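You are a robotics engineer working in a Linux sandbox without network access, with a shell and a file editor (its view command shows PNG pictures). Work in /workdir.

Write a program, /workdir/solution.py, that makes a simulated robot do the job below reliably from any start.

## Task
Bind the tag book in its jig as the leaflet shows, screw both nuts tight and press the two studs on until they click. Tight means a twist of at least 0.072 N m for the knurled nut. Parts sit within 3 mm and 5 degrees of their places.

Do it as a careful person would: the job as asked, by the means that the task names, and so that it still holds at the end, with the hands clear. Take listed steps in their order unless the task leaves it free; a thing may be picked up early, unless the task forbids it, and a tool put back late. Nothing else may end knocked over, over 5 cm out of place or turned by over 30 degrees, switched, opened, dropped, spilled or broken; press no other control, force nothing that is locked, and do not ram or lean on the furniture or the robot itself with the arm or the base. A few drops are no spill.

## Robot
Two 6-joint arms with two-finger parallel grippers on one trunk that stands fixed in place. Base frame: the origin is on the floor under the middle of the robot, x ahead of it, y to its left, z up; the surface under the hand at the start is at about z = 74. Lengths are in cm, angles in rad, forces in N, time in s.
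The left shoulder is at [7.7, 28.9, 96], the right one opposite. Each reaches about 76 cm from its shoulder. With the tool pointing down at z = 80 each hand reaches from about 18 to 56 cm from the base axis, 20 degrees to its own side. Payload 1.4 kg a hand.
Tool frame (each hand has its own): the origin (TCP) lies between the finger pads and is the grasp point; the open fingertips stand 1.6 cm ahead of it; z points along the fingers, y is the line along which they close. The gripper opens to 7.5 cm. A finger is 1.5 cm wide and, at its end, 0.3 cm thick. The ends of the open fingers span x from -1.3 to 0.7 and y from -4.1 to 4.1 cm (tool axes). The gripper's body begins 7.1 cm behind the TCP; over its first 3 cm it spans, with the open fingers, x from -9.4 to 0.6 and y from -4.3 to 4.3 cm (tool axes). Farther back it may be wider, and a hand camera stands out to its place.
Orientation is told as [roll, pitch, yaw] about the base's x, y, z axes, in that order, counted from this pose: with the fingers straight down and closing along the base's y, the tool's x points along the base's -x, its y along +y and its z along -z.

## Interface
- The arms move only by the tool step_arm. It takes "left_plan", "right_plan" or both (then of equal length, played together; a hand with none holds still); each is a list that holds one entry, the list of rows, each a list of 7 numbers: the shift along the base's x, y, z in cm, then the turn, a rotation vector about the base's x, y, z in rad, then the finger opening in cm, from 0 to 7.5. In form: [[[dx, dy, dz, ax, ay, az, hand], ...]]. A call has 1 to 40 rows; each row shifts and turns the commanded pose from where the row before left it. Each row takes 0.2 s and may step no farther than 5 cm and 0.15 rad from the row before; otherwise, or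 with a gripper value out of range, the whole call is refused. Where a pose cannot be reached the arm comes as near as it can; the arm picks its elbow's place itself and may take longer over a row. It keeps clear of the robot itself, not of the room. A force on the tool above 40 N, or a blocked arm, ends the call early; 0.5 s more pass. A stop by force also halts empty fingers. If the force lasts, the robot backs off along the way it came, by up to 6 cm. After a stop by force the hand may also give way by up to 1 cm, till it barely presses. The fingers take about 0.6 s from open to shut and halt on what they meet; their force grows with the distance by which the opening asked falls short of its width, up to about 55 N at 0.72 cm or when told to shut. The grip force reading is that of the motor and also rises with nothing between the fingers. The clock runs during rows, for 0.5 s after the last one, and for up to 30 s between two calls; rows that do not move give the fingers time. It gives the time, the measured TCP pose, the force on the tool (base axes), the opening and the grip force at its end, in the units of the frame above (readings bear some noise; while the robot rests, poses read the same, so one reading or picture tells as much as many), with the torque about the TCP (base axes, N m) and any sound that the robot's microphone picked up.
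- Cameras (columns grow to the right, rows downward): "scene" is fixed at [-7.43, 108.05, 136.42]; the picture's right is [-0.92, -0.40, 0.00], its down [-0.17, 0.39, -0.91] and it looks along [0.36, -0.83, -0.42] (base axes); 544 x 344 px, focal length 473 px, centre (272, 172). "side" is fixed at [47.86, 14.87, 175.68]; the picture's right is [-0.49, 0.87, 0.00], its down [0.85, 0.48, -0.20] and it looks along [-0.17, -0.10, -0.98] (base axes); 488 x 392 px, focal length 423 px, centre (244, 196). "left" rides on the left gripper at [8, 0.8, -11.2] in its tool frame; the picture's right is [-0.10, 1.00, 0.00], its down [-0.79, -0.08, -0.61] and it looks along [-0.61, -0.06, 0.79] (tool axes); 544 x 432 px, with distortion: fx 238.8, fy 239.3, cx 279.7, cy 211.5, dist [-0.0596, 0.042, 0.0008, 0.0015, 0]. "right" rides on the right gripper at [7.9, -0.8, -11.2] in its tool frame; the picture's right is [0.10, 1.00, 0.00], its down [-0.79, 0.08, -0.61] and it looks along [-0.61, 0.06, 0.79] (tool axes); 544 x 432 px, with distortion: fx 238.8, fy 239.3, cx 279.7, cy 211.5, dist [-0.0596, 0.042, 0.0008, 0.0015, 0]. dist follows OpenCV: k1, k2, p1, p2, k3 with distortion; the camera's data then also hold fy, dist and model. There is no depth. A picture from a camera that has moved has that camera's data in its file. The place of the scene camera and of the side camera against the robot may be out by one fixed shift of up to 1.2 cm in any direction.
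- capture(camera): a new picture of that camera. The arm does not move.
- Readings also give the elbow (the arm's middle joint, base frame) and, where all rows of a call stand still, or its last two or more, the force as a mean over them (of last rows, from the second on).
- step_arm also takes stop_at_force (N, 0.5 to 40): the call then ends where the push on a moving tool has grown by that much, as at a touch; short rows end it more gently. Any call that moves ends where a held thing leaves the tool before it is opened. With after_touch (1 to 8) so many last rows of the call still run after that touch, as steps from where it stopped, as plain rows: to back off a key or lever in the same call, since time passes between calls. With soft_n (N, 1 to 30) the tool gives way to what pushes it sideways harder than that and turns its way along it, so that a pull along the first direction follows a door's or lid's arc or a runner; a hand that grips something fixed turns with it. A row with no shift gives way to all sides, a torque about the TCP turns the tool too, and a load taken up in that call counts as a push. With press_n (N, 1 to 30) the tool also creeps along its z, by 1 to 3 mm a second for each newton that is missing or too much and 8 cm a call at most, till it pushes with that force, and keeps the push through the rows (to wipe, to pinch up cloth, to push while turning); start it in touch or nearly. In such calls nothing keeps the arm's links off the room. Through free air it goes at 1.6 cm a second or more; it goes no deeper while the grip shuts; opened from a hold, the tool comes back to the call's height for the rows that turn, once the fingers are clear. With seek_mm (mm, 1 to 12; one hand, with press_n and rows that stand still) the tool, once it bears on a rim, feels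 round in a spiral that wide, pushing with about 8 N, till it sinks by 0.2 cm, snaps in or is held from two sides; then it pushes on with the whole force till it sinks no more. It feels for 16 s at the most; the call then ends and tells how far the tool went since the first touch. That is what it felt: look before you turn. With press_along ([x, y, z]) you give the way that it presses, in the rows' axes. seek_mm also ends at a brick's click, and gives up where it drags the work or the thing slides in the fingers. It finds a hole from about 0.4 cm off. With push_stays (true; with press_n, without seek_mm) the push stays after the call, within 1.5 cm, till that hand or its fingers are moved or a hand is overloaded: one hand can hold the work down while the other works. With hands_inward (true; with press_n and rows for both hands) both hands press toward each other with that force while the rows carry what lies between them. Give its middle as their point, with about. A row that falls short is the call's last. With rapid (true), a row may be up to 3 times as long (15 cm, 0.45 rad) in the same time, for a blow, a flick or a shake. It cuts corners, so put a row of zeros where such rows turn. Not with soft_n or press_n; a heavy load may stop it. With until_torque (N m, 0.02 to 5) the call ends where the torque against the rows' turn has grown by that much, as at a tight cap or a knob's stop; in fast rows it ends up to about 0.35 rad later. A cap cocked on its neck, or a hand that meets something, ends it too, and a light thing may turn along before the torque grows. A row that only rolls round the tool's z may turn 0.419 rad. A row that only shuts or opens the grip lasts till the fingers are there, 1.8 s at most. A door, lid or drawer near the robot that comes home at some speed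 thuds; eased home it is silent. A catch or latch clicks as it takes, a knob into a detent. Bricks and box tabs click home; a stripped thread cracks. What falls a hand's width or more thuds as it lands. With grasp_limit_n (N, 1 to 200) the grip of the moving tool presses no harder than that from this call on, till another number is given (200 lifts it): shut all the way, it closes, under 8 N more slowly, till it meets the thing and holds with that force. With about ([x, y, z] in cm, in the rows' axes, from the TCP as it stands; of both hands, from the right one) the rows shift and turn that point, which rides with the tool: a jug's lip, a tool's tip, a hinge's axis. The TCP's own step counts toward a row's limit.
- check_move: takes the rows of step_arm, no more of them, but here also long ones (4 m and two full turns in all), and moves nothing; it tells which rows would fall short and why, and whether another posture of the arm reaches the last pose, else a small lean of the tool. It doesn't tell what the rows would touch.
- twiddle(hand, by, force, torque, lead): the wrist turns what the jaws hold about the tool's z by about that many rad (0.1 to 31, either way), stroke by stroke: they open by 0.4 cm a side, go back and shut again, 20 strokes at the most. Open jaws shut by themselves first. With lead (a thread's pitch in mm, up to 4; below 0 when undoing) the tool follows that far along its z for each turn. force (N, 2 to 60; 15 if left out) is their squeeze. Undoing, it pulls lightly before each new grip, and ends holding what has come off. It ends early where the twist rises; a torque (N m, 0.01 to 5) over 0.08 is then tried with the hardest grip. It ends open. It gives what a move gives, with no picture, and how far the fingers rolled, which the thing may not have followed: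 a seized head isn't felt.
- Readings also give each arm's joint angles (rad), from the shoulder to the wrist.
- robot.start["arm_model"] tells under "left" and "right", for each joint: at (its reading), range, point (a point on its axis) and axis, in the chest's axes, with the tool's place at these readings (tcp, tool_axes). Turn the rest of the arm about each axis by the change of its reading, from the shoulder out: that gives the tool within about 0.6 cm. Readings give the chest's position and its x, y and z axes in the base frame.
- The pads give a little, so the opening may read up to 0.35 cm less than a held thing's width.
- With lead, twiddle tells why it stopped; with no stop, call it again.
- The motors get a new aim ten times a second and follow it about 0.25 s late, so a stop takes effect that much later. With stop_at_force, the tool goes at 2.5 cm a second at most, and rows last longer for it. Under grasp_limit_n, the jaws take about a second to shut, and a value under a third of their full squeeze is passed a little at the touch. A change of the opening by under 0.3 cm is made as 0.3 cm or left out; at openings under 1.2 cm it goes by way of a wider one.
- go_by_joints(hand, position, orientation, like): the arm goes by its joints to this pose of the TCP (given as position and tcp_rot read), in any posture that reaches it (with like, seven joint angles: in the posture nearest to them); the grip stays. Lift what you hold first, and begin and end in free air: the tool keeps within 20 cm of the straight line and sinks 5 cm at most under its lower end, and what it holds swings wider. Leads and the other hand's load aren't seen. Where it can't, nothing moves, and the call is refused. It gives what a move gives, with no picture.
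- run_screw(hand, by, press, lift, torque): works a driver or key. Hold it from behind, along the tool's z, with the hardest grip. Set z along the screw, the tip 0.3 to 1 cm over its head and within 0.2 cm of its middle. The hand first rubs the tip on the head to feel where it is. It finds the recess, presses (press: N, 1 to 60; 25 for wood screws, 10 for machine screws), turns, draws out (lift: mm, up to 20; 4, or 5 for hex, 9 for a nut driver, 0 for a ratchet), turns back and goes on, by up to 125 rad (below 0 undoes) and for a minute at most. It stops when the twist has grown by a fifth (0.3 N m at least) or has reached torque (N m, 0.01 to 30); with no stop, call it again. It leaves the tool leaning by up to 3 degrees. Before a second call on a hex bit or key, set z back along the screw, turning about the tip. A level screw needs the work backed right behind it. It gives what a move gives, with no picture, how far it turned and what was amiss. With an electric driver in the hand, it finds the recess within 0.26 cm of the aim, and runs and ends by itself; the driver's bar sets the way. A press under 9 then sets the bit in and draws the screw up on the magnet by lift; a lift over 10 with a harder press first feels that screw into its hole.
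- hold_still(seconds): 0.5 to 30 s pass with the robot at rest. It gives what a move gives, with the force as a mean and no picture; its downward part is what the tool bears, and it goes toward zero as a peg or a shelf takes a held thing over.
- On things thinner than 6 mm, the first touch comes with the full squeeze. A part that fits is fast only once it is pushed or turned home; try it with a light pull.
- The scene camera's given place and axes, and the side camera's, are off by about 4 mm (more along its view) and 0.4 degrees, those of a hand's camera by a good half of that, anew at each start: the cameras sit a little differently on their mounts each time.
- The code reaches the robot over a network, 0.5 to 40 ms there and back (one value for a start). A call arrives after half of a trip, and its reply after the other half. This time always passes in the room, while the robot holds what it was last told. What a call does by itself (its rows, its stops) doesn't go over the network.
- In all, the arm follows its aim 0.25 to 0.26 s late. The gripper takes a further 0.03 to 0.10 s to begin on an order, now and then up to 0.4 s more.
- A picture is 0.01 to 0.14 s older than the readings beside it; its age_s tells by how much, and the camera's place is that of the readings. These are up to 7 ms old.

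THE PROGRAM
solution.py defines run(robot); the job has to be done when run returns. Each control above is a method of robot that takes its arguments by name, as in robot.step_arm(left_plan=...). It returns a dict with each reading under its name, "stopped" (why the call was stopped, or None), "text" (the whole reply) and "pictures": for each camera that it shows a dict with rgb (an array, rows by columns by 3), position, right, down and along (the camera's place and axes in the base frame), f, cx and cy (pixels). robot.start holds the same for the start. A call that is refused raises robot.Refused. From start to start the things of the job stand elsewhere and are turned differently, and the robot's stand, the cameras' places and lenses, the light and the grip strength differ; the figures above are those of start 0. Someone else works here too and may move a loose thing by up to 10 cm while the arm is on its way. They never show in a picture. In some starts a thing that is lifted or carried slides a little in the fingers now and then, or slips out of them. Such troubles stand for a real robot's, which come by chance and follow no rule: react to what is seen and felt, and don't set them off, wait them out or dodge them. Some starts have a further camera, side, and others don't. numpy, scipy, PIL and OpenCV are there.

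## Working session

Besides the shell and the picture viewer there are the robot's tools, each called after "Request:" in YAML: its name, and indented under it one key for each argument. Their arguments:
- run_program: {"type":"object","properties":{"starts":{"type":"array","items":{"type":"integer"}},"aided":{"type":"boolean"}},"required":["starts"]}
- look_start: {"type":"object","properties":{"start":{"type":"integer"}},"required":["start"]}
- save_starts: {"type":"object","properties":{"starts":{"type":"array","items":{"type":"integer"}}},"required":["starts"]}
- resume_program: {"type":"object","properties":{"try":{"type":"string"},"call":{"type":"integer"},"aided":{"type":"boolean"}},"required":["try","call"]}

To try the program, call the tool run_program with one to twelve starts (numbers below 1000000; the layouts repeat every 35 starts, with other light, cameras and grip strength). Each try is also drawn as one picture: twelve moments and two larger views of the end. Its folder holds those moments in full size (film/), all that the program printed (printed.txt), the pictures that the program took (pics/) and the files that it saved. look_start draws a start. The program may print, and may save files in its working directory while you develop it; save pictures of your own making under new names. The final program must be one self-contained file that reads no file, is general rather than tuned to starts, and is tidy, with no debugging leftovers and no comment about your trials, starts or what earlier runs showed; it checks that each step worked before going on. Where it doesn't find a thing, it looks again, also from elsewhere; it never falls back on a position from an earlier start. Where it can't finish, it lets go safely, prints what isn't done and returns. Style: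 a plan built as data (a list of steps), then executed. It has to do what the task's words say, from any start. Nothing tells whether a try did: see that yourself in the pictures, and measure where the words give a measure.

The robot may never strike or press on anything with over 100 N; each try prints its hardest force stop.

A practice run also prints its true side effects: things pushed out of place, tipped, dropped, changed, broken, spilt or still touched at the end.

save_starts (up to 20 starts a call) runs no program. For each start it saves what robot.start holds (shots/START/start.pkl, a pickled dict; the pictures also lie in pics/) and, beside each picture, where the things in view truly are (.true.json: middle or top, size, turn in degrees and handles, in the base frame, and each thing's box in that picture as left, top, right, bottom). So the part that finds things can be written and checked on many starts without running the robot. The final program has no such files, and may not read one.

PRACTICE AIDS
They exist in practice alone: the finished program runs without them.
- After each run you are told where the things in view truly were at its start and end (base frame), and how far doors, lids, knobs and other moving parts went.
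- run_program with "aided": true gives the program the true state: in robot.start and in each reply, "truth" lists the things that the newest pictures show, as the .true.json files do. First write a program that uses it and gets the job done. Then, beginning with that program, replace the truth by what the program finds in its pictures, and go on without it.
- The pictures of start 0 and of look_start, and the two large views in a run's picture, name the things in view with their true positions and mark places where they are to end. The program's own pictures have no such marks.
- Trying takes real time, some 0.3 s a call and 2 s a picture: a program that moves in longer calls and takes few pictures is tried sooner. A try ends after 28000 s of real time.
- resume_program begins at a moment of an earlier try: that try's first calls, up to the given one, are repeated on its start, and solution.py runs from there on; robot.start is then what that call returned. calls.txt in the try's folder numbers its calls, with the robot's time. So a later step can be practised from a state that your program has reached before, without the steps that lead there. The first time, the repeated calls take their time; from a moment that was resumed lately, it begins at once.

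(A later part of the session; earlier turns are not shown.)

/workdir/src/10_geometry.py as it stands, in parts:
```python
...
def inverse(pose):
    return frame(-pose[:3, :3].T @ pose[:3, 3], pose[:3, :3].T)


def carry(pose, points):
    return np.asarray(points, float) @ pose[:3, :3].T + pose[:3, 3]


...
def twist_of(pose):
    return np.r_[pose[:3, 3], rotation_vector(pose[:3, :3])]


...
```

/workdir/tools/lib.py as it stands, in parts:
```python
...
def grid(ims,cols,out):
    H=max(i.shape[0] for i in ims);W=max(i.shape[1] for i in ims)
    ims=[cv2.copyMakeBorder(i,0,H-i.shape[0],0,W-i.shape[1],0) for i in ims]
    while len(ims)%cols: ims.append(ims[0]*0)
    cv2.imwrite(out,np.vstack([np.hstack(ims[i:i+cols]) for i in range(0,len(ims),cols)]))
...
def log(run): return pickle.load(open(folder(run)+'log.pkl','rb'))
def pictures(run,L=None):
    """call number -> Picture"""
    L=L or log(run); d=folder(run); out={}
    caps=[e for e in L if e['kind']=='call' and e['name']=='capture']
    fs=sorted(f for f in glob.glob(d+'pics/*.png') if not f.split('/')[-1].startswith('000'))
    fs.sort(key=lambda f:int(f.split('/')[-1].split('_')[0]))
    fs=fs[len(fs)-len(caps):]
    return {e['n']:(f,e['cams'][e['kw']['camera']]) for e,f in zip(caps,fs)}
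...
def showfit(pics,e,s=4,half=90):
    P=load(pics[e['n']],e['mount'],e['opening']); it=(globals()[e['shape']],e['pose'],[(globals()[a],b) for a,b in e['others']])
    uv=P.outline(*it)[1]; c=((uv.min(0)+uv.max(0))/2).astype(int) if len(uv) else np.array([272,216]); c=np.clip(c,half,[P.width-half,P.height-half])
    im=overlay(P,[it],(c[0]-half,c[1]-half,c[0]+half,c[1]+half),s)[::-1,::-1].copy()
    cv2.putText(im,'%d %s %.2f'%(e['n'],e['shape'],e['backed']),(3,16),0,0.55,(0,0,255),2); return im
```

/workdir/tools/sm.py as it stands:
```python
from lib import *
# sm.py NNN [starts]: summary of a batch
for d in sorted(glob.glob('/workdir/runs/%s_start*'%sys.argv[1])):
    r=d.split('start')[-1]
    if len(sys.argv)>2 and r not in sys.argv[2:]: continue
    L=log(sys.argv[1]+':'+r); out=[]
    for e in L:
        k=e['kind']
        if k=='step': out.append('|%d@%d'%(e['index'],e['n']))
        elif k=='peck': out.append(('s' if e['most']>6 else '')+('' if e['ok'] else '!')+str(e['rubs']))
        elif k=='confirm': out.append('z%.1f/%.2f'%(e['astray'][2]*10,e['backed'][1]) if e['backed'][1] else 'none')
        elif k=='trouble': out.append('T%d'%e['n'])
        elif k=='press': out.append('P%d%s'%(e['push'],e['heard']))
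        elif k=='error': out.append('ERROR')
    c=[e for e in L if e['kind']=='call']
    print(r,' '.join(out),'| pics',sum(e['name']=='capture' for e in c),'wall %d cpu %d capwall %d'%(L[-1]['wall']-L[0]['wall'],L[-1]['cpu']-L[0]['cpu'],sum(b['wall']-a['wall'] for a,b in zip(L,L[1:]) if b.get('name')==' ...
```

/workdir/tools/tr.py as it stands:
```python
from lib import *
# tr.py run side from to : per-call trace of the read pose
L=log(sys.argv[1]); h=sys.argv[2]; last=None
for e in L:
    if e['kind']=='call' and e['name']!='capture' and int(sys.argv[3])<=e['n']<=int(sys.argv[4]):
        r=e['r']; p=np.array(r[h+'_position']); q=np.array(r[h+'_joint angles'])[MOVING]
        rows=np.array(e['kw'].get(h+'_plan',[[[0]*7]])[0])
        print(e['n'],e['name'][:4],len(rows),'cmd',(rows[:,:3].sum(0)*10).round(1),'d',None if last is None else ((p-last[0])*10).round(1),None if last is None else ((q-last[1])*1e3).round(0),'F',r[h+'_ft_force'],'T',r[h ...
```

View /workdir/start0/pics/000_scene.png

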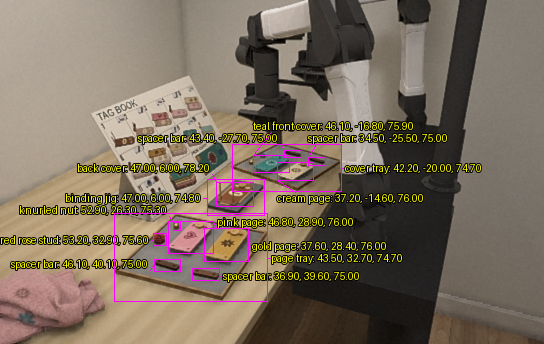

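```bash
cd /workdir/tools && python3 sm.py 023; python3 ev.py 023:6 0 60; python3 ev.py 023:2 | grep -v "^  *[0-9]* \(check_load\|line_up\|take_hold\)" | head -40
```

```text
0 |0@0 |1@26 0 s0 z0.4/0.80 |2@58 0 s0 z1.7/0.89 |3@88 1 s3 z-0.1/0.84 |4@119 3 s0 z1.8/0.93 |5@170 1 s0 z0.2/0.76 |6@239 0 s0 z1.1/0.81 |7@264 0 s5 z0.5/0.80 |8@323 3 s9 z1.2/0.93 |9@380 T460 none T550 none T598 none T672 none T733 |10@733 | pics 171 wall 2110 cpu 122 capwall 182 t0 5584
16 |0@0 |1@26 0 s0 z0.4/0.76 |2@52 0 s0 z1.7/0.87 |3@85 0 s0 z0.7/0.82 |4@113 0 s0 z1.9/0.91 |5@172 0 s0 z0.0/0.76 |6@249 !4 !4 !4 !4 !4 !4 !4 !4 !4 !4 !4 !4 3 s8 z1.0/0.88 |7@460 T463 T467 T471 T475 T479 |8@479 | pics 73 wall 1547 cpu 17 capwall 77 t0 5583
18 |0@0 |1@26 1 s0 z0.5/0.82 |2@85 !4 1 s5 z1.6/0.88 |3@133 0 s0 z0.0/0.78 |4@162 1 s4 z2.0/0.93 |5@219 1 s0 z0.2/0.80 |6@268 0 s0 z1.3/0.91 |7@304 0 s1 z0.4/0.76 |8@332 T372 none 0 s5 z0.7/0.90 |9@427 T477 none T490 none T517 none T559 none T597 |10@597 | pics 125 wall 1527 cpu 69 capwall 133 t0 5615
19 |0@0 |1@26 T59 z-1.6/0.29 T103 z-1.6/0.30 !4 !4 !4 !4 !4 !4 !4 3 s3 z0.9/0.75 |2@225 2 s2 z2.9/0.83 |3@258 0 s2 z-0.2/0.76 |4@285 0 s7 z3.1/0.78 |5@337 T399 none T460 none T518 none T591 none T651 |6@651 | pics 148 wall 1690 cpu 92 capwall 161 t0 5583
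2 |0@0 |1@26 0 s1 z2.3/0.88 |2@96 T96 none T105 none T128 none T138 none T161 |3@161 | pics 40 wall 350 cpu 40 capwall 44 t0 5610
3 |0@0 |1@25 0 s0 z0.8/0.84 |2@79 0 s0 z1.6/0.91 |3@113 0 s2 z0.5/0.88 |4@149 0 s1 z2.2/0.95 |5@205 0 s0 z-0.1/0.81 |6@262 0 s1 z1.4/0.89 |7@292 T381 none T404 T416 none T463 none T488 |8@488 | pics 110 wall 1266 cpu 73 capwall 115 t0 5615
32 |0@0 |1@26 0 s0 z1.0/0.89 |2@60 0 s0 z1.6/0.90 |3@85 0 s0 z0.4/0.88 |4@114 2 s!12 0 s0 z1.5/0.93 |5@188 0 s0 z0.5/0.86 |6@238 0 s1 z1.2/0.82 |7@272 T376 none T467 none T573 none T679 none T785 |8@785 | pics 214 wall 2243 cpu 214 capwall 235 t0 5615
6 |0@0 T23 T32 T40 T48 T56 |1@56 | pics 11 wall 101 cpu 9 capwall 13 t0 5584
== 0 find the jig and the parts
  2 adjust right 0.38 [ -0.  -2.  -2. -18.  50.  -3.] [54.44, 8.88, 75.39]
  4 calibrate JIG 0.94/535  [53.76, 10.43, 75.7] [-8, 15, 3, 9, 4, -1]
  4 adjust right 0.71 [  0.   2.  -2. -37.  35. -91.] [53.14, 10.65, 75.42]
  6 calibrate JIG 0.94/423  [53.12, 10.82, 75.54] [0, 2, 1, 15, -7, 7]
  6 adjust right 1.14 [  0.   6.  -3. -38.  35. -94.] [53.1, 10.65, 75.29]
  8 calibrate JIG 0.88/491  [53.11, 10.77, 75.27] [0, 1, 0, 2, -6, 0]
  8 adjust right 1.10 [ -0.   7.  -4. -37.  35. -93.] [53.08, 10.7, 75.21]
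  17 adjust left 0.76 [  0. -15.  -8.  66.   9.  -6.] [48.28, 12.33, 75.21]
  19 calibrate JIG 0.50/281  [49.57, 12.17, 76.27] [13, -2, 11, -22, 110, 5]
  21 calibrate JIG 0.51/268  [49.8, 12.46, 75.72] [15, 1, 5, 7, 36, -3]
  23 calibrate JIG 0.84/444  [50.2, 11.94, 75.53] [19, -4, 3, -1, 75, -2]
  23 adjust left 2.96 [ -0.  -7.   7. -30.  43.  15.] [52.69, 12.01, 75.37]
  23 trouble {'wall': '1798335649.3501496', 'cpu': '9.575785642', 'text': 'the left arm has no viewpoint near [ 34  -6 102]'}
  32 trouble {'wall': '1798335661.627716', 'cpu': '9.663906569', 'text': 'the right arm has no viewpoint near [ 40  -2 102]'}
  40 trouble {'wall': '1798335670.1118307', 'cpu': '9.736014889', 'text': 'the right arm has no viewpoint near [ 40  -2 102]'}
  48 trouble {'wall': '1798335678.358498', 'cpu': '9.810777764', 'text': 'the right arm has no viewpoint near [ 40  -2 102]'}
  56 trouble {'wall': '1798335685.418523', 'cpu': '9.883919964', 'text': 'the right arm has no viewpoint near [ 40  -2 102]'}
== 56 end
== 0 find the jig and the parts
  3 adjust right 0.09 [-0.  2.  1.  3.  6. -1.] [57.04, 6.51, 75.42]
  5 calibrate JIG 0.97/554  [57.2, 6.33, 75.36] [2, -2, -1, -6, -3, -4]
  5 adjust right 0.28 [ 0.  5. -2.  3.  5. 12.] [57.29, 6.44, 75.35]
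  7 calibrate JIG 0.98/416  [57.23, 6.65, 75.37] [-1, 2, 0, 10, -5, 8]
  7 adjust right 0.80 [-0.  7. -4.  6.  6.  6.] [57.19, 6.44, 75.29]
  9 calibrate JIG 0.90/509  [57.14, 6.57, 75.41] [0, 1, 1, 2, -7, 1]
  9 adjust right 0.94 [ 0. 10. -6.  6.  6.  7.] [57.19, 6.49, 75.23]
  16 adjust left 0.34 [  0.  -2.  -2. -46. -11.   6.] [58.17, 6.05, 75.41]
  18 calibrate JIG 0.97/553  [58.35, 5.91, 75.51] [2, -1, 1, -4, 0, -1]
  18 adjust left 0.48 [ -0.   5.  -7. -49.  -8.   1.] [58.46, 5.96, 75.31]
  20 calibrate JIG 0.87/416  [58.75, 5.63, 75.34] [3, -3, 0, -8, 0, -4]
  20 adjust left 1.34 [  0.  12. -15. -48.  -7.   1.] [58.67, 5.88, 75.24]
  22 calibrate JIG 0.92/502  [58.76, 5.71, 75.32] [1, -2, 1, -7, -5, -1]
  22 adjust left 1.31 [  0.  16. -18. -49.  -6.   3.] [58.76, 5.82, 75.12]
== 26 thread the first spacer bar
  30 fit_loose spacer bar 1.00/96 0.71 [45.25, -32.64, 74.22] [2, 2, 0, 22, 2, 7]
  54 fit_loose spacer bar 0.93/69 0.42 [46.34, -0.73, 73.65] [-4, -2, -1, 0, 3, 8]
  86 PECK spacer bar True calls 10 rubs 0 [-1.2  1.  -3.7 33.3  6.2  0.9]
  91 PECK spacer bar True calls 5 rubs 1 [-0.5  2.1 -6.3 47.5  8.1  2.3]
  96 inspect JIG 0.98/398  [58.6, 5.85, 75.01] [1, 0, 0, -6, 1, 1]
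  96 inspect SPACER 0.82/61  [58.62, 5.89, 75.48] [0, 0, 1, -14, 0, -1]
  96 inspect SPACER 0.84/62  [58.62, 5.89, 75.56] [0, 0, -1, -14, 0, -1]
  96 inspect SPACER 0.88/65  [58.62, 5.89, 75.64] [0, 0, -4, -13, 2, -1]
  96 CONFIRM spacer bar [  0.2   0.4   2.3 -12.7   1.7  -1.5] [0.98, 0.88]
== 96 thread the pink page
  96 trouble {'wall': '1798335832.5449111', 'cpu': '13.483200172', 'text': 'the pink page lies out of reach'}
  105 inspect JIG 0.99/285  [58.57, 5.85, 74.97] [0, 0, 0, 0, 3, 0]
  105 inspect PAGE 0.60/104  [58.54, 5.88, 75.62] [0, 0, -6, -60, 10, 4]
  105 inspect PAGE 0.54/94  [58.56, 5.87, 75.92] [0, 0, -6, -29, -5, 2]
  105 inspect PAGE 0.63/110  [58.59, 5.84, 76.48] [0, 0, -3, -31, 0, 9]
  105 inspect PAGE 0.60/108  [58.67, 5.8, 77.61] [1, 0, 5, 65, -3, 3]
  105 inspect PAGE 0.56/101  [58.67, 5.79, 77.48] [1, -1, 1, 12, -2, 2]
  105 inspect PAGE 0.57/101  [58.67, 5.79, 77.46] [1, -1, -2, 3, -3, 2]
  105 inspect PAGE 0.55/96  [58.66, 5.78, 77.34] [1, -1, -6, -74, 11, 5]
  105 inspect PAGE 0.55/96  [58.66, 5.77, 77.37] [1, -1, -9, -70, 12, 5]
  105 inspect PAGE 0.50/90  [58.36, 5.92, 79.16] [-2, 1, 6, 67, -5, 6]
  105 inspect PAGE 0.46/83  [58.37, 5.91, 78.99] [-2, 1, 1, -4, -1, -1]
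  105 inspect PAGE 0.51/91  [58.37, 5.7, 78.98] [-2, -1, -2, -6, -16, -2]
  105 inspect PAGE 0.49/89  [58.37, 5.7, 78.93] [-2, -2, -5, -27, 3, -1]
```

```bash
cd /workdir/tools && python3 ev.py 023:16 225 420; python3 ev.py 023:19 20 130
```

```text
  225 take_hold SPACER 0.72/69  [35.08, -10.9, 74.62] [0, 0, 0, -1, 0, -1]
  228 check_load SPACER 0.98/80  [34.89, -10.71, 83.14] [0, 0, 0, -3, 2, 2]
  231 check_load SPACER 0.95/78  [46.89, -4.33, 80.75] [0, 0, 0, 1, 0, 1]
  231 line_up JIG 0.94/220  [47.2, -4.45, 74.94] [-1, 0, -1, 0, 3, 0]
  241 PECK spacer bar True calls 10 rubs 0 [-0.4  0.2 -3.1 15.8 -1.3 -0.6]
  244 PECK spacer bar True calls 3 rubs 0 [-0.5  0.5 -2.9 22.9  6.4 -0.5]
  249 inspect JIG 0.96/301  [47.27, -4.47, 75.01] [1, 0, 1, 1, -7, 1]
  249 inspect SPACER 0.76/73  [47.29, -4.5, 77.62] [0, -1, 0, -12, 3, -2]
  249 inspect SPACER 0.76/73  [47.3, -4.49, 77.64] [0, 0, -3, -12, 3, -2]
  249 inspect SPACER 0.39/37  [47.26, -4.44, 78.41] [0, 0, 2, -18, -4, -5]
  249 CONFIRM spacer bar [  0.4  -0.5   0.  -12.4   2.9  -2.5] [0.96, 0.76]
== 249 thread the gold page
  252 fit_loose gold page 0.96/195 0.32 [36.18, 18.32, 75.07] [-3, -2, -1, -9, 19, 1]
  259 take_hold PAGE 0.96/190  [36.17, 18.31, 75.06] [0, 0, 0, 1, 1, -3]
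  262 check_load PAGE 0.63/107  [36.29, 18.42, 84.14] [0, 2, -1, 28, -4, 1]
  262 check_load PAGE 0.73/123  [36.29, 18.5, 84.2] [0, 2, 0, 36, -4, 2]
  265 check_load PAGE 0.76/127  [47.19, -4.4, 80.88] [0, 0, 0, -1, 0, 0]
  265 line_up JIG 0.93/186  [47.21, -4.42, 74.95] [-1, 0, -1, 5, -1, 0]
  271 PECK gold page False calls 6 rubs 4 [ 2.4 -0.4 -0.2  9.3  9.4 -2.5]
  273 check_load PAGE 0.76/128  [47.56, -4.6, 81.12] [0, 0, 0, 0, -1, 1]
  273 line_up JIG 0.87/202  [47.37, -4.35, 75.05] [2, 1, 1, -4, 8, 2]
  283 PECK gold page False calls 10 rubs 4 [ 2.7 -4.  -1.2 25.2 -7.6 -7.7]
  285 check_load PAGE 0.78/131  [47.86, -4.85, 81.02] [0, 0, 0, 0, 2, -1]
  285 line_up JIG 0.91/210  [47.27, -4.39, 75.02] [-1, 0, 0, 4, -4, -1]
  287 check_load PAGE 0.74/124  [47.25, -4.49, 80.73] [0, 0, 0, 0, 0, 1]
  287 line_up JIG 0.91/181  [47.27, -4.41, 75.02] [0, 0, 0, -1, -2, -2]
  296 PECK gold page False calls 9 rubs 4 [-2.1 -1.8 -0.7 -1.5 19.8 -1.5]
  298 check_load PAGE 0.76/128  [47.14, -4.73, 81.62] [0, 0, 0, 1, -1, -1]
  298 line_up JIG 0.90/225  [47.38, -4.3, 75.02] [1, 1, 0, 1, -1, 5]
  300 check_load PAGE 0.75/126  [47.27, -4.1, 80.92] [0, 0, 0, -1, -2, 2]
  300 line_up JIG 0.93/182  [47.26, -4.36, 75.02] [-1, -1, 0, 0, -2, -3]
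  313 PECK gold page False calls 13 rubs 4 [-1.   2.5 -1.8 12.  25.4  2.8]
  315 check_load PAGE 0.74/125  [47.28, -4.12, 81.23] [0, 0, 0, 0, 0, -2]
  315 line_up JIG 0.93/193  [47.27, -4.43, 75.04] [0, -1, 0, -1, -3, 0]
  324 PECK gold page False calls 9 rubs 4 [ 0.7  2.9 -0.5 11.8 34.2  3.7]
  326 check_load PAGE 0.76/127  [47.18, -4.23, 81.35] [0, 0, 0, 2, 4, -1]
  326 line_up JIG 0.92/203  [47.29, -4.39, 75.01] [0, 0, 0, 0, 3, 1]
  336 PECK gold page False calls 10 rubs 4 [ 4.4 -1.6 -0.3  2.8 16.5  0.3]
  338 check_load PAGE 0.78/131  [47.77, -4.79, 81.62] [0, 0, 0, -1, -1, 0]
  338 line_up JIG 0.91/220  [47.3, -4.36, 75.05] [0, 0, 0, -3, -2, 0]
  340 check_load PAGE 0.76/128  [47.08, -4.22, 81.18] [0, 0, 0, 1, -4, 2]
  340 line_up JIG 0.93/200  [47.3, -4.35, 75.04] [0, 0, 0, 3, -2, 1]
  352 PECK gold page False calls 12 rubs 4 [-2.1  1.4 -2.2 26.9 14.7  3.3]
  354 check_load PAGE 0.76/128  [47.5, -4.49, 81.43] [0, 0, 0, 1, 2, 0]
  354 line_up JIG 0.92/208  [47.27, -4.44, 75.07] [0, -1, 0, 0, 2, -2]
  364 PECK gold page False calls 10 rubs 4 [-3.4  0.2 -0.6 60.9 17.5 -1.2]
  366 check_load PAGE 0.78/131  [46.89, -4.27, 81.22] [0, 0, 0, 0, -1, 0]
  366 line_up JIG 0.91/189  [47.3, -4.41, 75.05] [0, 0, 0, 4, 0, 0]
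  374 PECK gold page False calls 8 rubs 4 [ -1.1  -2.2  -0.7  91.1 -21.5  -1.9]
  376 check_load PAGE 0.79/133  [47.0, -4.57, 81.13] [0, 0, 0, 1, 2, 0]
  376 line_up JIG 0.91/188  [47.29, -4.41, 75.05] [0, 0, 0, -2, 6, -1]
  386 PECK gold page False calls 10 rubs 4 [  1.7  -3.9   0.8 151.  -85.2  -1.4]
  388 check_load PAGE 0.76/128  [47.49, -4.97, 81.29] [0, 0, 0, 0, -1, 0]
  388 line_up JIG 0.90/198  [47.31, -4.41, 75.06] [0, 0, 0, -3, 0, 0]
  390 check_load PAGE 0.77/130  [47.08, -4.62, 81.1] [0, 0, 0, 2, 1, 1]
  390 line_up JIG 0.89/195  [47.26, -4.42, 75.02] [0, 0, 0, 1, -1, 1]
  405 PECK gold page False calls 15 rubs 4 [-1.5 -1.6 -1.  -0.8 -1.6 -6.6]
  407 check_load PAGE 0.77/130  [47.21, -4.93, 81.68] [0, 0, 0, 1, -2, 0]
  407 line_up JIG 0.94/226  [47.29, -4.37, 75.01] [0, 1, 0, 0, -3, 3]
  409 check_load PAGE 0.76/127  [47.68, -4.7, 82.16] [0, 0, 0, 1, 1, 1]
  409 line_up JIG 0.94/236  [47.26, -4.41, 74.95] [0, 0, -1, -1, 1, -2]
  411 check_load PAGE 0.77/129  [47.19, -4.31, 81.03] [0, 0, 0, -2, -1, -1]
  411 line_up JIG 0.94/193  [47.18, -4.38, 74.94] [-1, 0, 0, 1, 0, 0]
  420 PECK gold page False calls 9 rubs 4 [-3.6  2.3  0.4 11.  21.3  1.3]
  20 calibrate JIG 0.85/378  [52.5, 16.35, 75.45] [-1, -1, 0, 0, 5, -2]
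  20 adjust left 0.54 [ -0.  -5.   1. -11.  11.   1.] [52.61, 16.38, 75.49]
  22 calibrate JIG 0.80/448  [52.46, 16.33, 75.4] [-1, -1, -1, 3, -5, -1]
  22 adjust left 0.74 [ 0. -4. -1. -9.  9. -0.] [52.55, 16.31, 75.45]
== 26 thread the first spacer bar
  30 fit_loose spacer bar 0.96/92 0.16 [52.4, -20.79, 74.22] [-1, 0, -3, 5, 2, -1]
  35 fit_loose spacer bar 0.17/16 0.00 [43.26, -19.63, 73.86] [0, -9, -3, 1, -6, 104]
  39 fit_loose spacer bar 0.93/89 0.18 [41.49, -17.93, 74.29] [2, 0, 0, 7, -11, -17]
  43 fit_loose spacer bar 0.97/93 0.18 [52.42, -20.78, 74.21] [0, -2, -1, 2, -7, -3]
  47 fit_loose spacer bar 0.91/87 0.24 [41.5, -17.94, 74.27] [1, 1, 2, 6, -8, -13]
  51 fit_loose spacer bar 0.96/92 0.17 [52.39, -20.81, 74.17] [-1, -2, -1, 4, 0, -2]
  55 fit_loose spacer bar 0.96/92 0.21 [41.49, -17.96, 74.28] [1, 2, 1, 7, 2, -5]
  59 fit_loose spacer bar 0.97/93 0.18 [52.42, -20.79, 74.2] [0, -2, -1, 6, -6, -2]
  59 trouble {'wall': '1798335735.550528', 'cpu': '13.599024525', 'text': 'the spacer bar could not be picked up'}
  71 inspect JIG 0.83/454  [52.4, 16.26, 75.42] [-2, -1, 0, 1, -2, -3]
  71 inspect SPACER 0.22/21  [52.43, 16.27, 75.67] [0, 0, -1, 12, -1, -1]
  71 inspect SPACER 0.29/28  [52.39, 16.28, 75.66] [0, 0, -5, 11, 10, 20]
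  71 inspect SPACER 0.18/17  [52.4, 16.24, 76.6] [0, 0, 2, 40, 3, 5]
  71 inspect SPACER 0.22/21  [52.24, 16.29, 76.79] [-2, 0, 1, -14, -8, -5]
  71 inspect SPACER 0.21/20  [52.25, 16.32, 76.85] [-1, 1, -2, -20, -7, -5]
  71 inspect SPACER 0.20/19  [52.4, 16.22, 77.47] [0, 0, 2, 5, 3, 6]
  71 inspect SPACER 0.21/20  [52.41, 16.26, 77.54] [0, 0, -1, 0, 4, 4]
  71 inspect SPACER 0.15/14  [52.53, 16.31, 77.96] [1, 1, 0, -14, 1, -7]
  71 inspect SPACER 0.18/17  [52.46, 16.26, 78.47] [1, 0, 3, 0, 3, 2]
  71 inspect SPACER 0.19/18  [52.46, 16.29, 78.51] [1, 0, 0, -5, 3, 2]
  71 inspect SPACER 0.16/15  [52.43, 16.29, 78.67] [0, 0, -2, 9, -1, -1]
  71 inspect SPACER 0.18/17  [52.37, 16.25, 79.13] [0, 0, 0, -8, -3, -3]
  71 inspect SPACER 0.18/17  [52.29, 16.22, 79.72] [-1, 0, 3, 46, 6, 7]
  71 inspect SPACER 0.20/19  [52.28, 16.23, 79.76] [-1, 0, 0, 66, -6, 1]
  71 inspect SPACER 0.24/23  [52.25, 16.25, 79.92] [-1, 0, -1, 6, 15, 16]
  71 inspect SPACER 0.18/17  [52.36, 16.3, 80.24] [0, 0, -1, -28, -4, -5]
  71 inspect SPACER 0.22/21  [52.48, 16.22, 80.68] [1, 0, 1, -4, 12, 8]
  71 inspect SPACER 0.22/21  [52.49, 16.22, 80.72] [1, 0, -2, 21, 2, 0]
  71 CONFIRM spacer bar [-0.1  0.2 -1.6 11.1  9.9 19.9] [0.83, 0.29]
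  75 fit_loose spacer bar 0.94/90 0.22 [41.5, -17.97, 74.3] [1, 1, 2, 8, -17, -21]
  79 fit_loose spacer bar 0.95/91 0.17 [52.4, -20.83, 74.22] [0, -2, -1, 4, 3, 8]
  83 fit_loose spacer bar 0.91/87 0.20 [41.49, -17.97, 74.29] [1, 1, 2, 2, -3, -3]
  87 fit_loose spacer bar 0.94/90 0.15 [52.42, -20.79, 74.19] [0, -2, -1, 4, 2, 7]
  91 fit_loose spacer bar 0.96/92 0.20 [41.48, -18.0, 74.27] [1, 1, 2, 6, -7, -15]
  95 fit_loose spacer bar 0.98/94 0.14 [52.41, -20.78, 74.22] [0, -1, -1, 5, 1, 5]
  99 fit_loose spacer bar 0.92/88 0.20 [41.49, -17.92, 74.3] [1, 1, 2, 5, -4, -7]
  103 fit_loose spacer bar 0.97/93 0.15 [52.41, -20.85, 74.23] [0, -3, -1, -1, -3, -2]
  103 trouble {'wall': '1798335807.5745459', 'cpu': '15.927074511', 'text': 'the spacer bar could not be picked up'}
  115 inspect JIG 0.79/438  [52.43, 16.24, 75.42] [0, 0, 0, -2, -1, 0]
  115 inspect SPACER 0.30/29  [52.48, 16.25, 75.66] [0, 0, -2, 20, -11, -17]
  115 inspect SPACER 0.29/28  [52.48, 16.27, 75.69] [0, 0, -4, 17, -12, -17]
  115 inspect SPACER 0.19/18  [52.43, 16.22, 76.71] [0, 0, 3, 6, 2, 1]
  115 inspect SPACER 0.23/22  [52.27, 16.29, 76.84] [-2, 0, 1, -11, 0, 4]
  115 inspect SPACER 0.22/21  [52.27, 16.3, 76.86] [-2, 1, -2, -15, 0, 4]
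  115 inspect SPACER 0.22/21  [52.42, 16.24, 77.54] [0, 0, 2, 7, 5, 2]
  115 inspect SPACER 0.22/21  [52.42, 16.26, 77.57] [0, 0, -1, 3, 5, 2]
  115 inspect SPACER 0.15/14  [52.53, 16.18, 78.09] [1, -1, 2, 16, 0, -1]
  115 inspect SPACER 0.19/18  [52.47, 16.23, 78.46] [0, 0, 2, 5, 1, 0]
  115 inspect SPACER 0.21/20  [52.46, 16.26, 78.53] [0, 0, 0, -5, -9, -11]
  115 inspect SPACER 0.15/14  [52.42, 16.25, 78.77] [0, 0, -1, 3, 0, 2]
  115 inspect SPACER 0.16/15  [52.37, 16.22, 79.12] [0, 0, 0, 8, 8, 8]
  115 inspect SPACER 0.23/22  [52.27, 16.21, 79.73] [-1, 0, 3, -14, 3, 6]
  115 inspect SPACER 0.23/22  [52.27, 16.2, 79.76] [-1, 0, 0, 95, -8, 0]
  115 inspect SPACER 0.22/21  [52.27, 16.22, 79.78] [-1, 0, -2, 93, -10, -3]
  115 inspect SPACER 0.18/17  [52.38, 16.29, 80.22] [0, 0, -1, -55, 2, -1]
  115 inspect SPACER 0.23/22  [52.46, 16.21, 80.74] [0, 0, 1, -21, 5, 10]
  115 inspect SPACER 0.27/26  [52.46, 16.21, 80.74] [0, 0, -2, -13, 5, 8]
  115 CONFIRM spacer bar [  0.5   0.1  -1.6  19.7 -11.2 -17. ] [0.79, 0.3]
  118 fit_loose spacer bar 0.95/91 0.81 [50.44, 44.31, 74.5] [-3, -4, 2, -11, 17, -3]
  123 take_hold SPACER 0.92/88  [50.46, 44.33, 74.59] [0, 0, 1, -1, 3, 14]
  126 check_load SPACER 0.75/61  [50.31, 44.3, 83.3] [0, 0, 0, 40, -1, -3]
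  129 check_load SPACER 0.78/63  [52.45, 16.19, 81.88] [0, 1, -1, -2, -4, -4]
  129 line_up JIG 0.83/379  [52.42, 16.26, 75.39] [0, 0, 0, 0, 4, -1]
```

```bash
cd /workdir/tools && cat > sn.py <<'E'
from lib import *
# sn.py run scale half cols n:SHAPE[:k] ... fits by call number
L=log(sys.argv[1]); pics=pictures(sys.argv[1],L); ims=[]
for a in sys.argv[5:]:
    p=a.split(':'); F=[e for e in L if e['kind']=='fit' and e['n']==int(p[0]) and e['shape']==p[1]]
    e=F[int(p[2])] if len(p)>2 else max(F,key=lambda e:e['backed'])
    ims.append(showfit(pics,e,float(sys.argv[2]),int(sys.argv[3])))
grid(ims,int(sys.argv[4]),'../v/a.png')
E
python3 sn.py 023:16 3 130 2 259:PAGE 265:PAGE; python3 ev.py 023:19 126 225 | grep -v line_up
```

```text
  126 check_load SPACER 0.75/61  [50.31, 44.3, 83.3] [0, 0, 0, 40, -1, -3]
  129 check_load SPACER 0.78/63  [52.45, 16.19, 81.88] [0, 1, -1, -2, -4, -4]
  137 PECK spacer bar False calls 8 rubs 4 [-0.9  1.6 -0.2  4.9 -1.2  1.2]
  139 check_load SPACER 0.73/59  [52.56, 16.37, 81.71] [0, 0, 0, 8, 1, 0]
  147 PECK spacer bar False calls 8 rubs 4 [ 2.2 -0.3  0.4  2.4 -1.7 -0.5]
  149 check_load SPACER 0.79/64  [52.8, 16.21, 82.04] [0, 0, 0, 1, 0, 1]
  157 PECK spacer bar False calls 8 rubs 4 [-2.7 -0.2  0.3  1.4 10.6 -2.5]
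  159 check_load SPACER 0.73/59  [52.38, 16.2, 81.78] [0, 0, 0, 4, -1, -1]
  166 PECK spacer bar False calls 7 rubs 4 [-2.6  1.9  0.1 24.8 28.9 -1.3]
  168 check_load SPACER 0.73/59  [52.24, 16.56, 81.82] [0, 0, 0, 7, 0, 0]
  176 PECK spacer bar False calls 8 rubs 4 [ 0.   1.9  0.2 27.1 17.1  0.1]
  178 check_load SPACER 0.75/61  [52.44, 16.48, 81.75] [0, 0, 0, -1, 0, 0]
  186 PECK spacer bar False calls 8 rubs 4 [ 2.  -0.5  1.8  6.7 -0.4 -1.6]
  188 check_load SPACER 0.77/62  [52.89, 16.06, 82.2] [0, 0, 0, 0, 0, 1]
  190 check_load SPACER 0.67/54  [52.33, 16.15, 81.47] [0, 0, 0, -3, -1, 0]
  190 check_load SPACER 0.67/54  [52.33, 16.15, 81.47] [0, 0, 0, -2, -1, 0]
  202 PECK spacer bar False calls 12 rubs 4 [-0.6 -1.2  1.  -7.2 -2.8 -2.8]
  204 check_load SPACER 0.74/60  [52.71, 16.1, 81.74] [0, 0, 0, 6, 0, 2]
  206 check_load SPACER 0.80/65  [52.65, 16.31, 82.06] [0, 0, 0, 0, -1, 0]
  213 PECK spacer bar True calls 7 rubs 3 [-0.2  1.9 -4.9 14.9 11.   0.4]
  220 PECK spacer bar True calls 7 rubs 3 [ 0.6  0.9 -6.6  2.  24.2  1.8]
  225 inspect JIG 0.83/444  [52.47, 16.22, 75.47] [0, -1, 0, -1, 9, -4]
  225 inspect SPACER 0.75/72  [52.53, 16.22, 75.97] [1, 0, 1, -40, 1, -1]
  225 inspect SPACER 0.76/73  [52.53, 16.23, 75.98] [1, 0, -2, -40, 0, -1]
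  225 inspect SPACER 0.36/35  [52.48, 16.19, 76.66] [0, 0, 2, -14, 2, 0]
  225 CONFIRM spacer bar [  0.6   0.1   0.9 -39.7   0.7  -1.2] [0.83, 0.75]
== 225 thread the pink page
```

View /workdir/v/a.png

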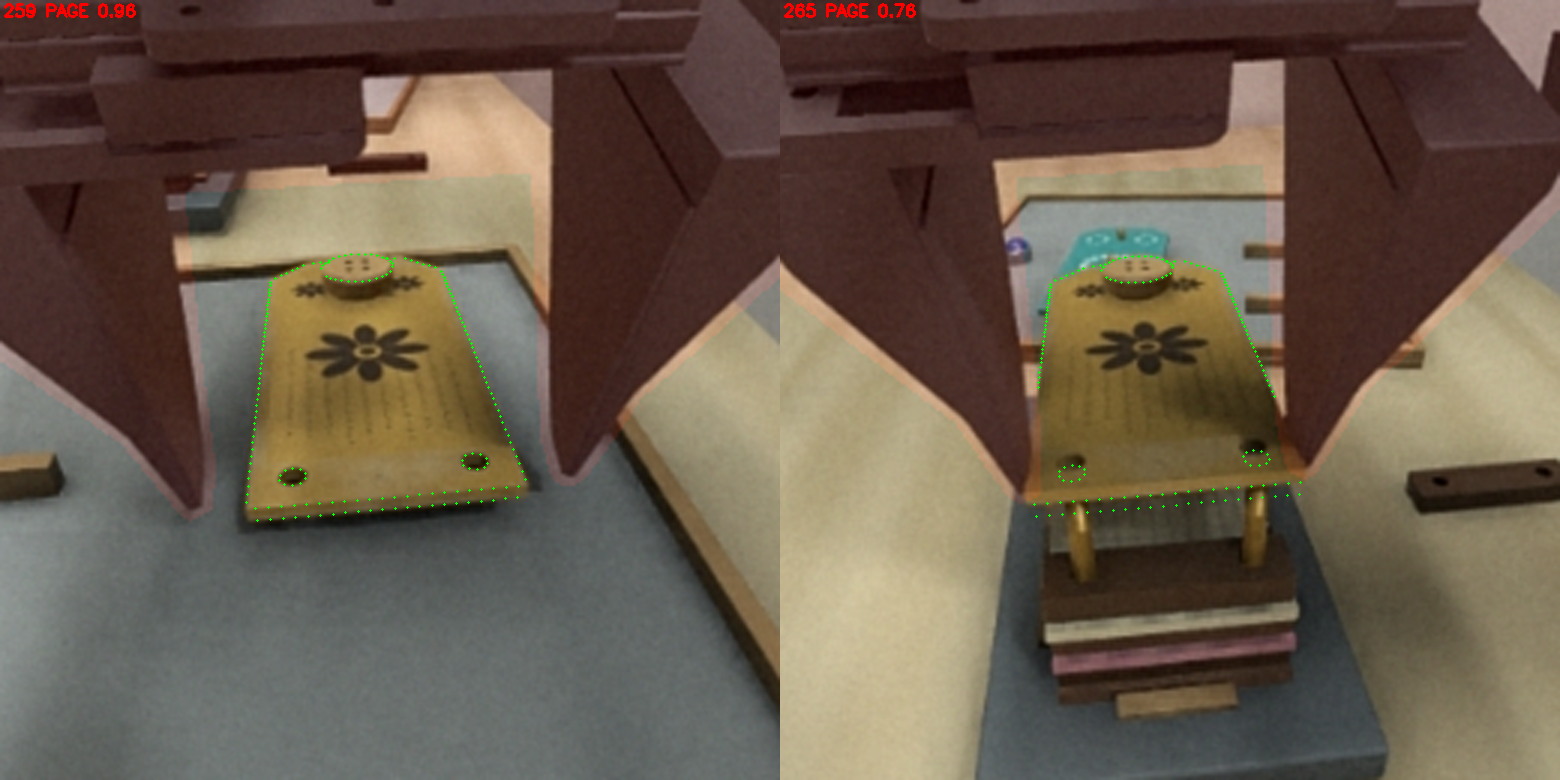

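```bash
cd /workdir/tools && python3 sn.py 023:19 4 90 2 123:SPACER 126:SPACER 129:SPACER 129:JIG
```

```text
(no output)
```

View /workdir/v/a.png

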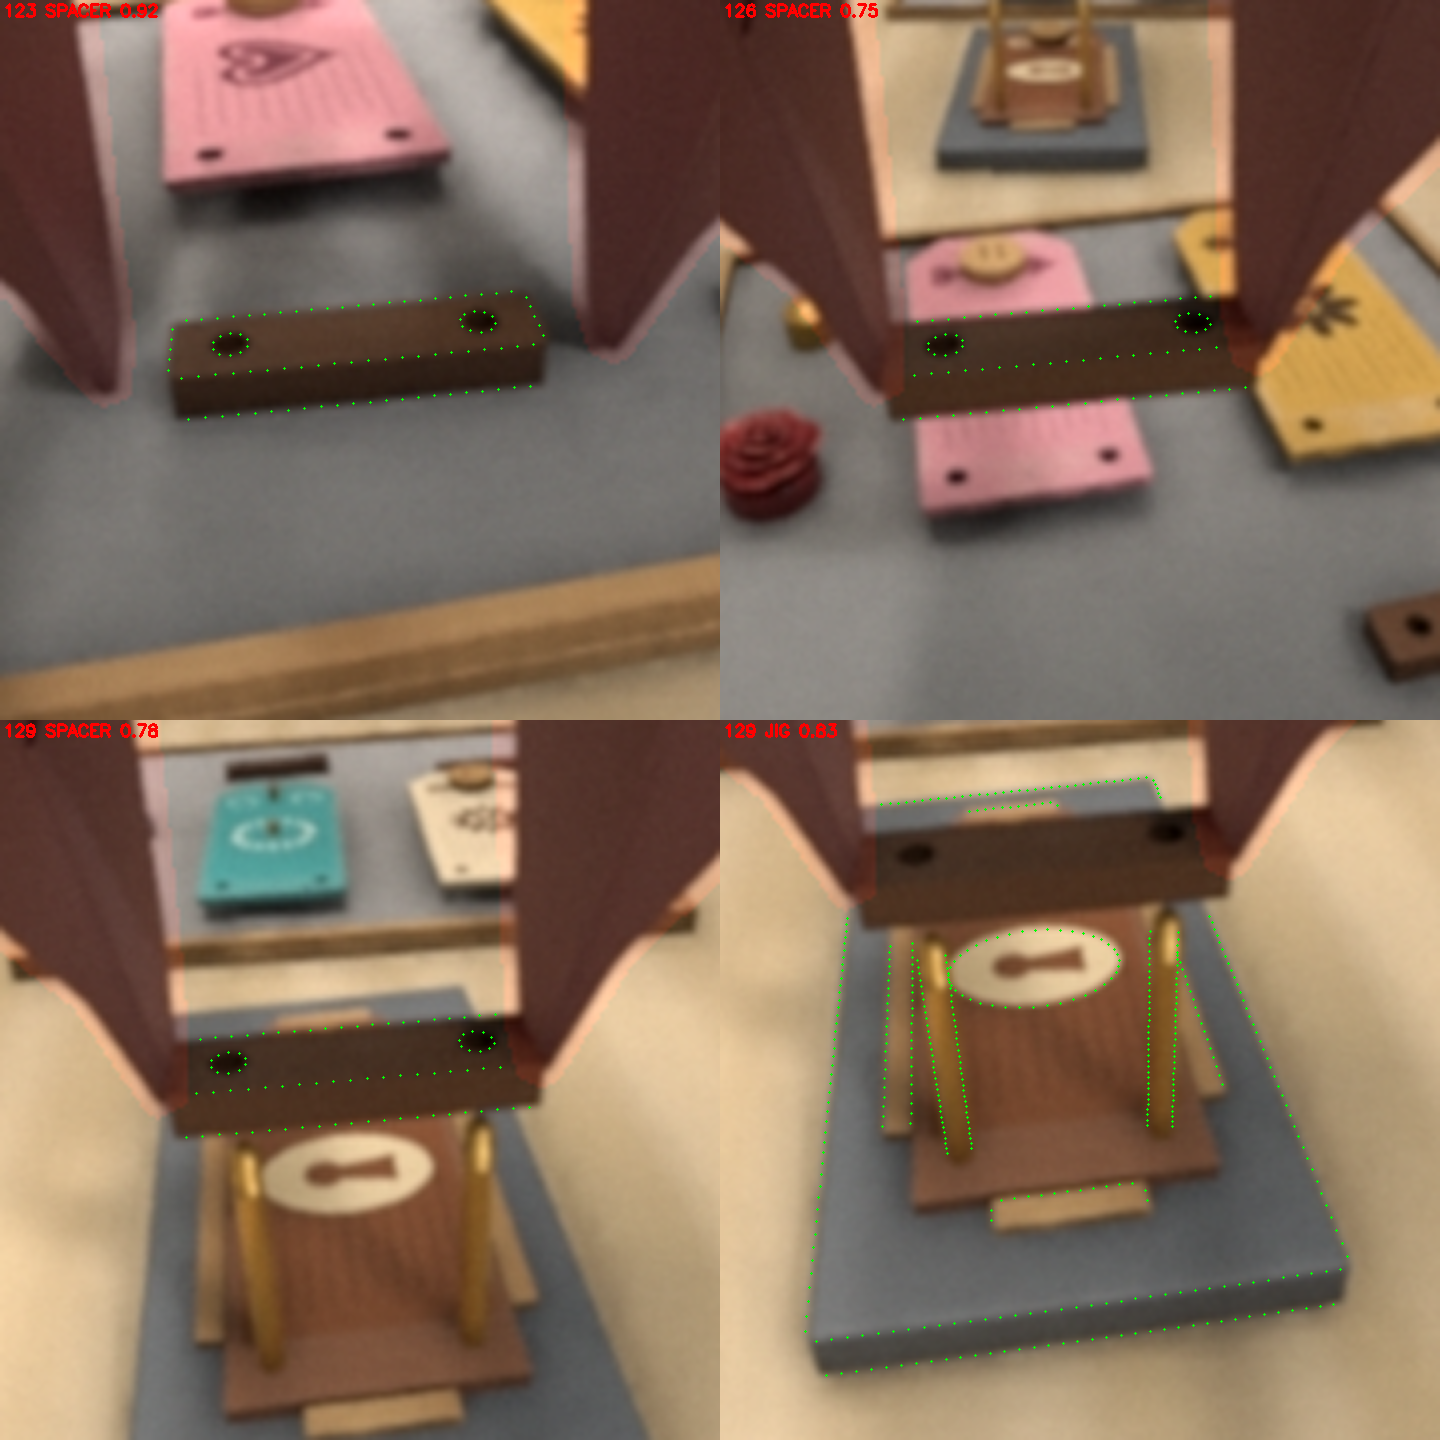

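```bash
cd /workdir/tools && cat > tv.py <<'E'
from lib import *
# tv.py run from to: estimated part-minus-post offset against truth at line_up pictures
def rows(run,a=0,b=1e9):
    L=log(run); calls={e['n']:e for e in L if e['kind']=='call'}; held=None
    for e in L:
        if e['kind']=='fit' and a<=e['n']<=b:
            if e['by'][-1]=='check_load' and (held is None or held['n']!=e['n'] or e['backed']>held['backed']): held=e
            if e['by'][-1]=='line_up' and e['shape']=='JIG':
                T=calls[e['n']]['r'].get('truth',[]); bc=[t for t in T if t['name']=='back cover']; part=[t for t in T if t['centre'][2]>80.5]
                if not bc or not part: continue
                bc,part=bc[0],part[0]
                rel=inverse(e['pose'])@held['pose']
                mid=np.array([0,0,.4]) if held['shape']=='SPACER' else np.array([0,-5.3,.5])
                est=carry(rel,mid)-[0,-5.3,0]
                yield e['n'],held['shape'],held['backed'],est,np.array(part['centre'])-bc['centre'],bc,part,rel
if __name__=='__main__':
    for n,s,b,est,tr,bc,part,rel in rows(sys.argv[1],int(sys.argv[2]),int(sys.argv[3])): print(n,s,'%.2f'%b,est.round(2),tr.round(2),bc['yaw'],bc['centre'],part['yaw'],(twist_of(rel)[3:]*57.3).round(1))
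E
python3 tv.py 023:19 126 300; python3 tr.py 023:19 left 129 140
```

```text
129 SPACER 0.78 [0.02 5.23 6.89] [0.1 5.3 4. ] -90.0 [52.0, 11.0, 78.2] -91.0 [-0.3 -1.1 -0.4]
139 SPACER 0.73 [0.15 5.41 6.62] [0.1 5.4 3.8] -90.0 [52.0, 11.0, 78.2] -91.0 [ 0.5 -0.4 -0. ]
149 SPACER 0.79 [0.3  5.26 6.95] [0.4 5.3 4.1] -90.0 [52.0, 11.0, 78.2] -91.0 [ 0.  -1.2  0.2]
159 SPACER 0.73 [0.02 5.25 6.68] [0.  5.2 3.8] -90.0 [52.0, 11.0, 78.2] -91.0 [ 0.2  0.5 -0.5]
168 SPACER 0.73 [-0.16  5.58  6.74] [-0.2  5.6  3.8] -90.0 [52.0, 11.0, 78.2] -90.0 [1.6 0.8 0. ]
178 SPACER 0.75 [0.03 5.5  6.68] [0.  5.5 3.8] -90.0 [52.0, 11.0, 78.2] -91.0 [ 1.3  0.1 -0. ]
188 SPACER 0.77 [0.46 5.06 7.1 ] [0.4 5.  4.2] -90.0 [52.0, 11.0, 78.2] -91.0 [ 0.1 -0.7 -0.1]
190 SPACER 0.67 [-0.09  5.16  6.44] [-0.1  5.1  3.5] -90.0 [52.0, 11.0, 78.2] -91.0 [-0.3 -0.   0. ]
204 SPACER 0.74 [0.31 5.15 6.66] [0.3 5.1 3.8] -90.0 [52.0, 11.0, 78.2] -91.0 [-0.2 -0.4 -0.2]
206 SPACER 0.80 [0.25 5.32 6.97] [0.2 5.3 4.1] -90.0 [52.0, 11.0, 78.2] -91.0 [-0.2 -1.  -0.1]
238 PAGE 0.89 [ 0.1  -0.05  6.71] [0.2 0.  3.9] -90.0 [52.0, 11.0, 78.2] -90.0 [ 0.6 -1.1  0.8]
271 SPACER 0.72 [-0.15  5.36  6.74] [-0.1  5.4  3.9] -90.0 [52.0, 11.0, 78.2] -90.0 [-0.1  0.1  0.1]
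130 step 6 cmd [ 2.   2.7 -0.4] d None None F [-3.3, 0.4, 1.2] T [-0.02, 0.02, -0.05] 5.5  
131 step 6 cmd [ 0.7 -0.2  0. ] d [-0.2  0.1 -0.7] [0. 1. 0. 0. 0. 4.] F [-6.5, 1.3, 1.7] T [-0.06, 0.04, -0.07] 5.5  
132 step 6 cmd [ 0.  -3.3  0.5] d [ 0.9 -0.7 -0.6] [ 0.  2.  0. -7. -1.  7.] F [-0.9, 0.1, 1.1] T [0.09, 0.04, -0.03] 5.5  
133 step 11 cmd [-2.1 -0.5 -4.3] d [-0.9  0.  -4.8] [ 2. 12. -5.  5.  1. -2.] F [-8.2, 1.9, 1.2] T [0.06, -0.08, 0.0] 5.5  
134 step 9 cmd [-1.4  0.8  0.7] d [-3.1 -0.6  0. ] [ 0.  4. -4. 16. -7. -2.] F [-6.9, 1.0, 1.8] T [-0.06, 0.02, 0.01] 5.5  
135 step 9 cmd [-0.  -0.2 -0.3] d [ 3.  -0.7  0.1] [  0.   0.   0. -14.   0.   0.] F [-5.2, 1.3, 1.5] T [-0.05, -0.08, 0.0] 5.5  
136 step 9 cmd [-0.3  0.2 -0.3] d [ 0.1  1.8 -0.3] [ 0.  0. -2.  2. 11. -2.] F [-4.3, 0.2, 0.1] T [0.01, -0.05, -0.01] 5.5  
137 step 9 cmd [-0.1  0.3 -0.3] d [-1.6  1.1  0. ] [ 0.  2. -1. 10.  3.  0.] F [-7.3, 1.8, 0.7] T [0.04, -0.02, -0.01] 5.5  
138 step 8 cmd [ 9.1 -1.8 32.5] d [ 1.9 -1.2  6.7] [  0. -13.  -6.   4.  -3.   0.] F [2.7, -0.7, -3.0] T [-0.02, -0.05, -0.02] 5.5  
140 step 6 cmd [ 0.7 -3.1  0.5] d [ 0.8 -0.6  2. ] [ 2. -3.  0.  0.  0.  0.] F [0.0, 1.2, -2.3] T [0.07, -0.03, -0.03] 5.5  
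```

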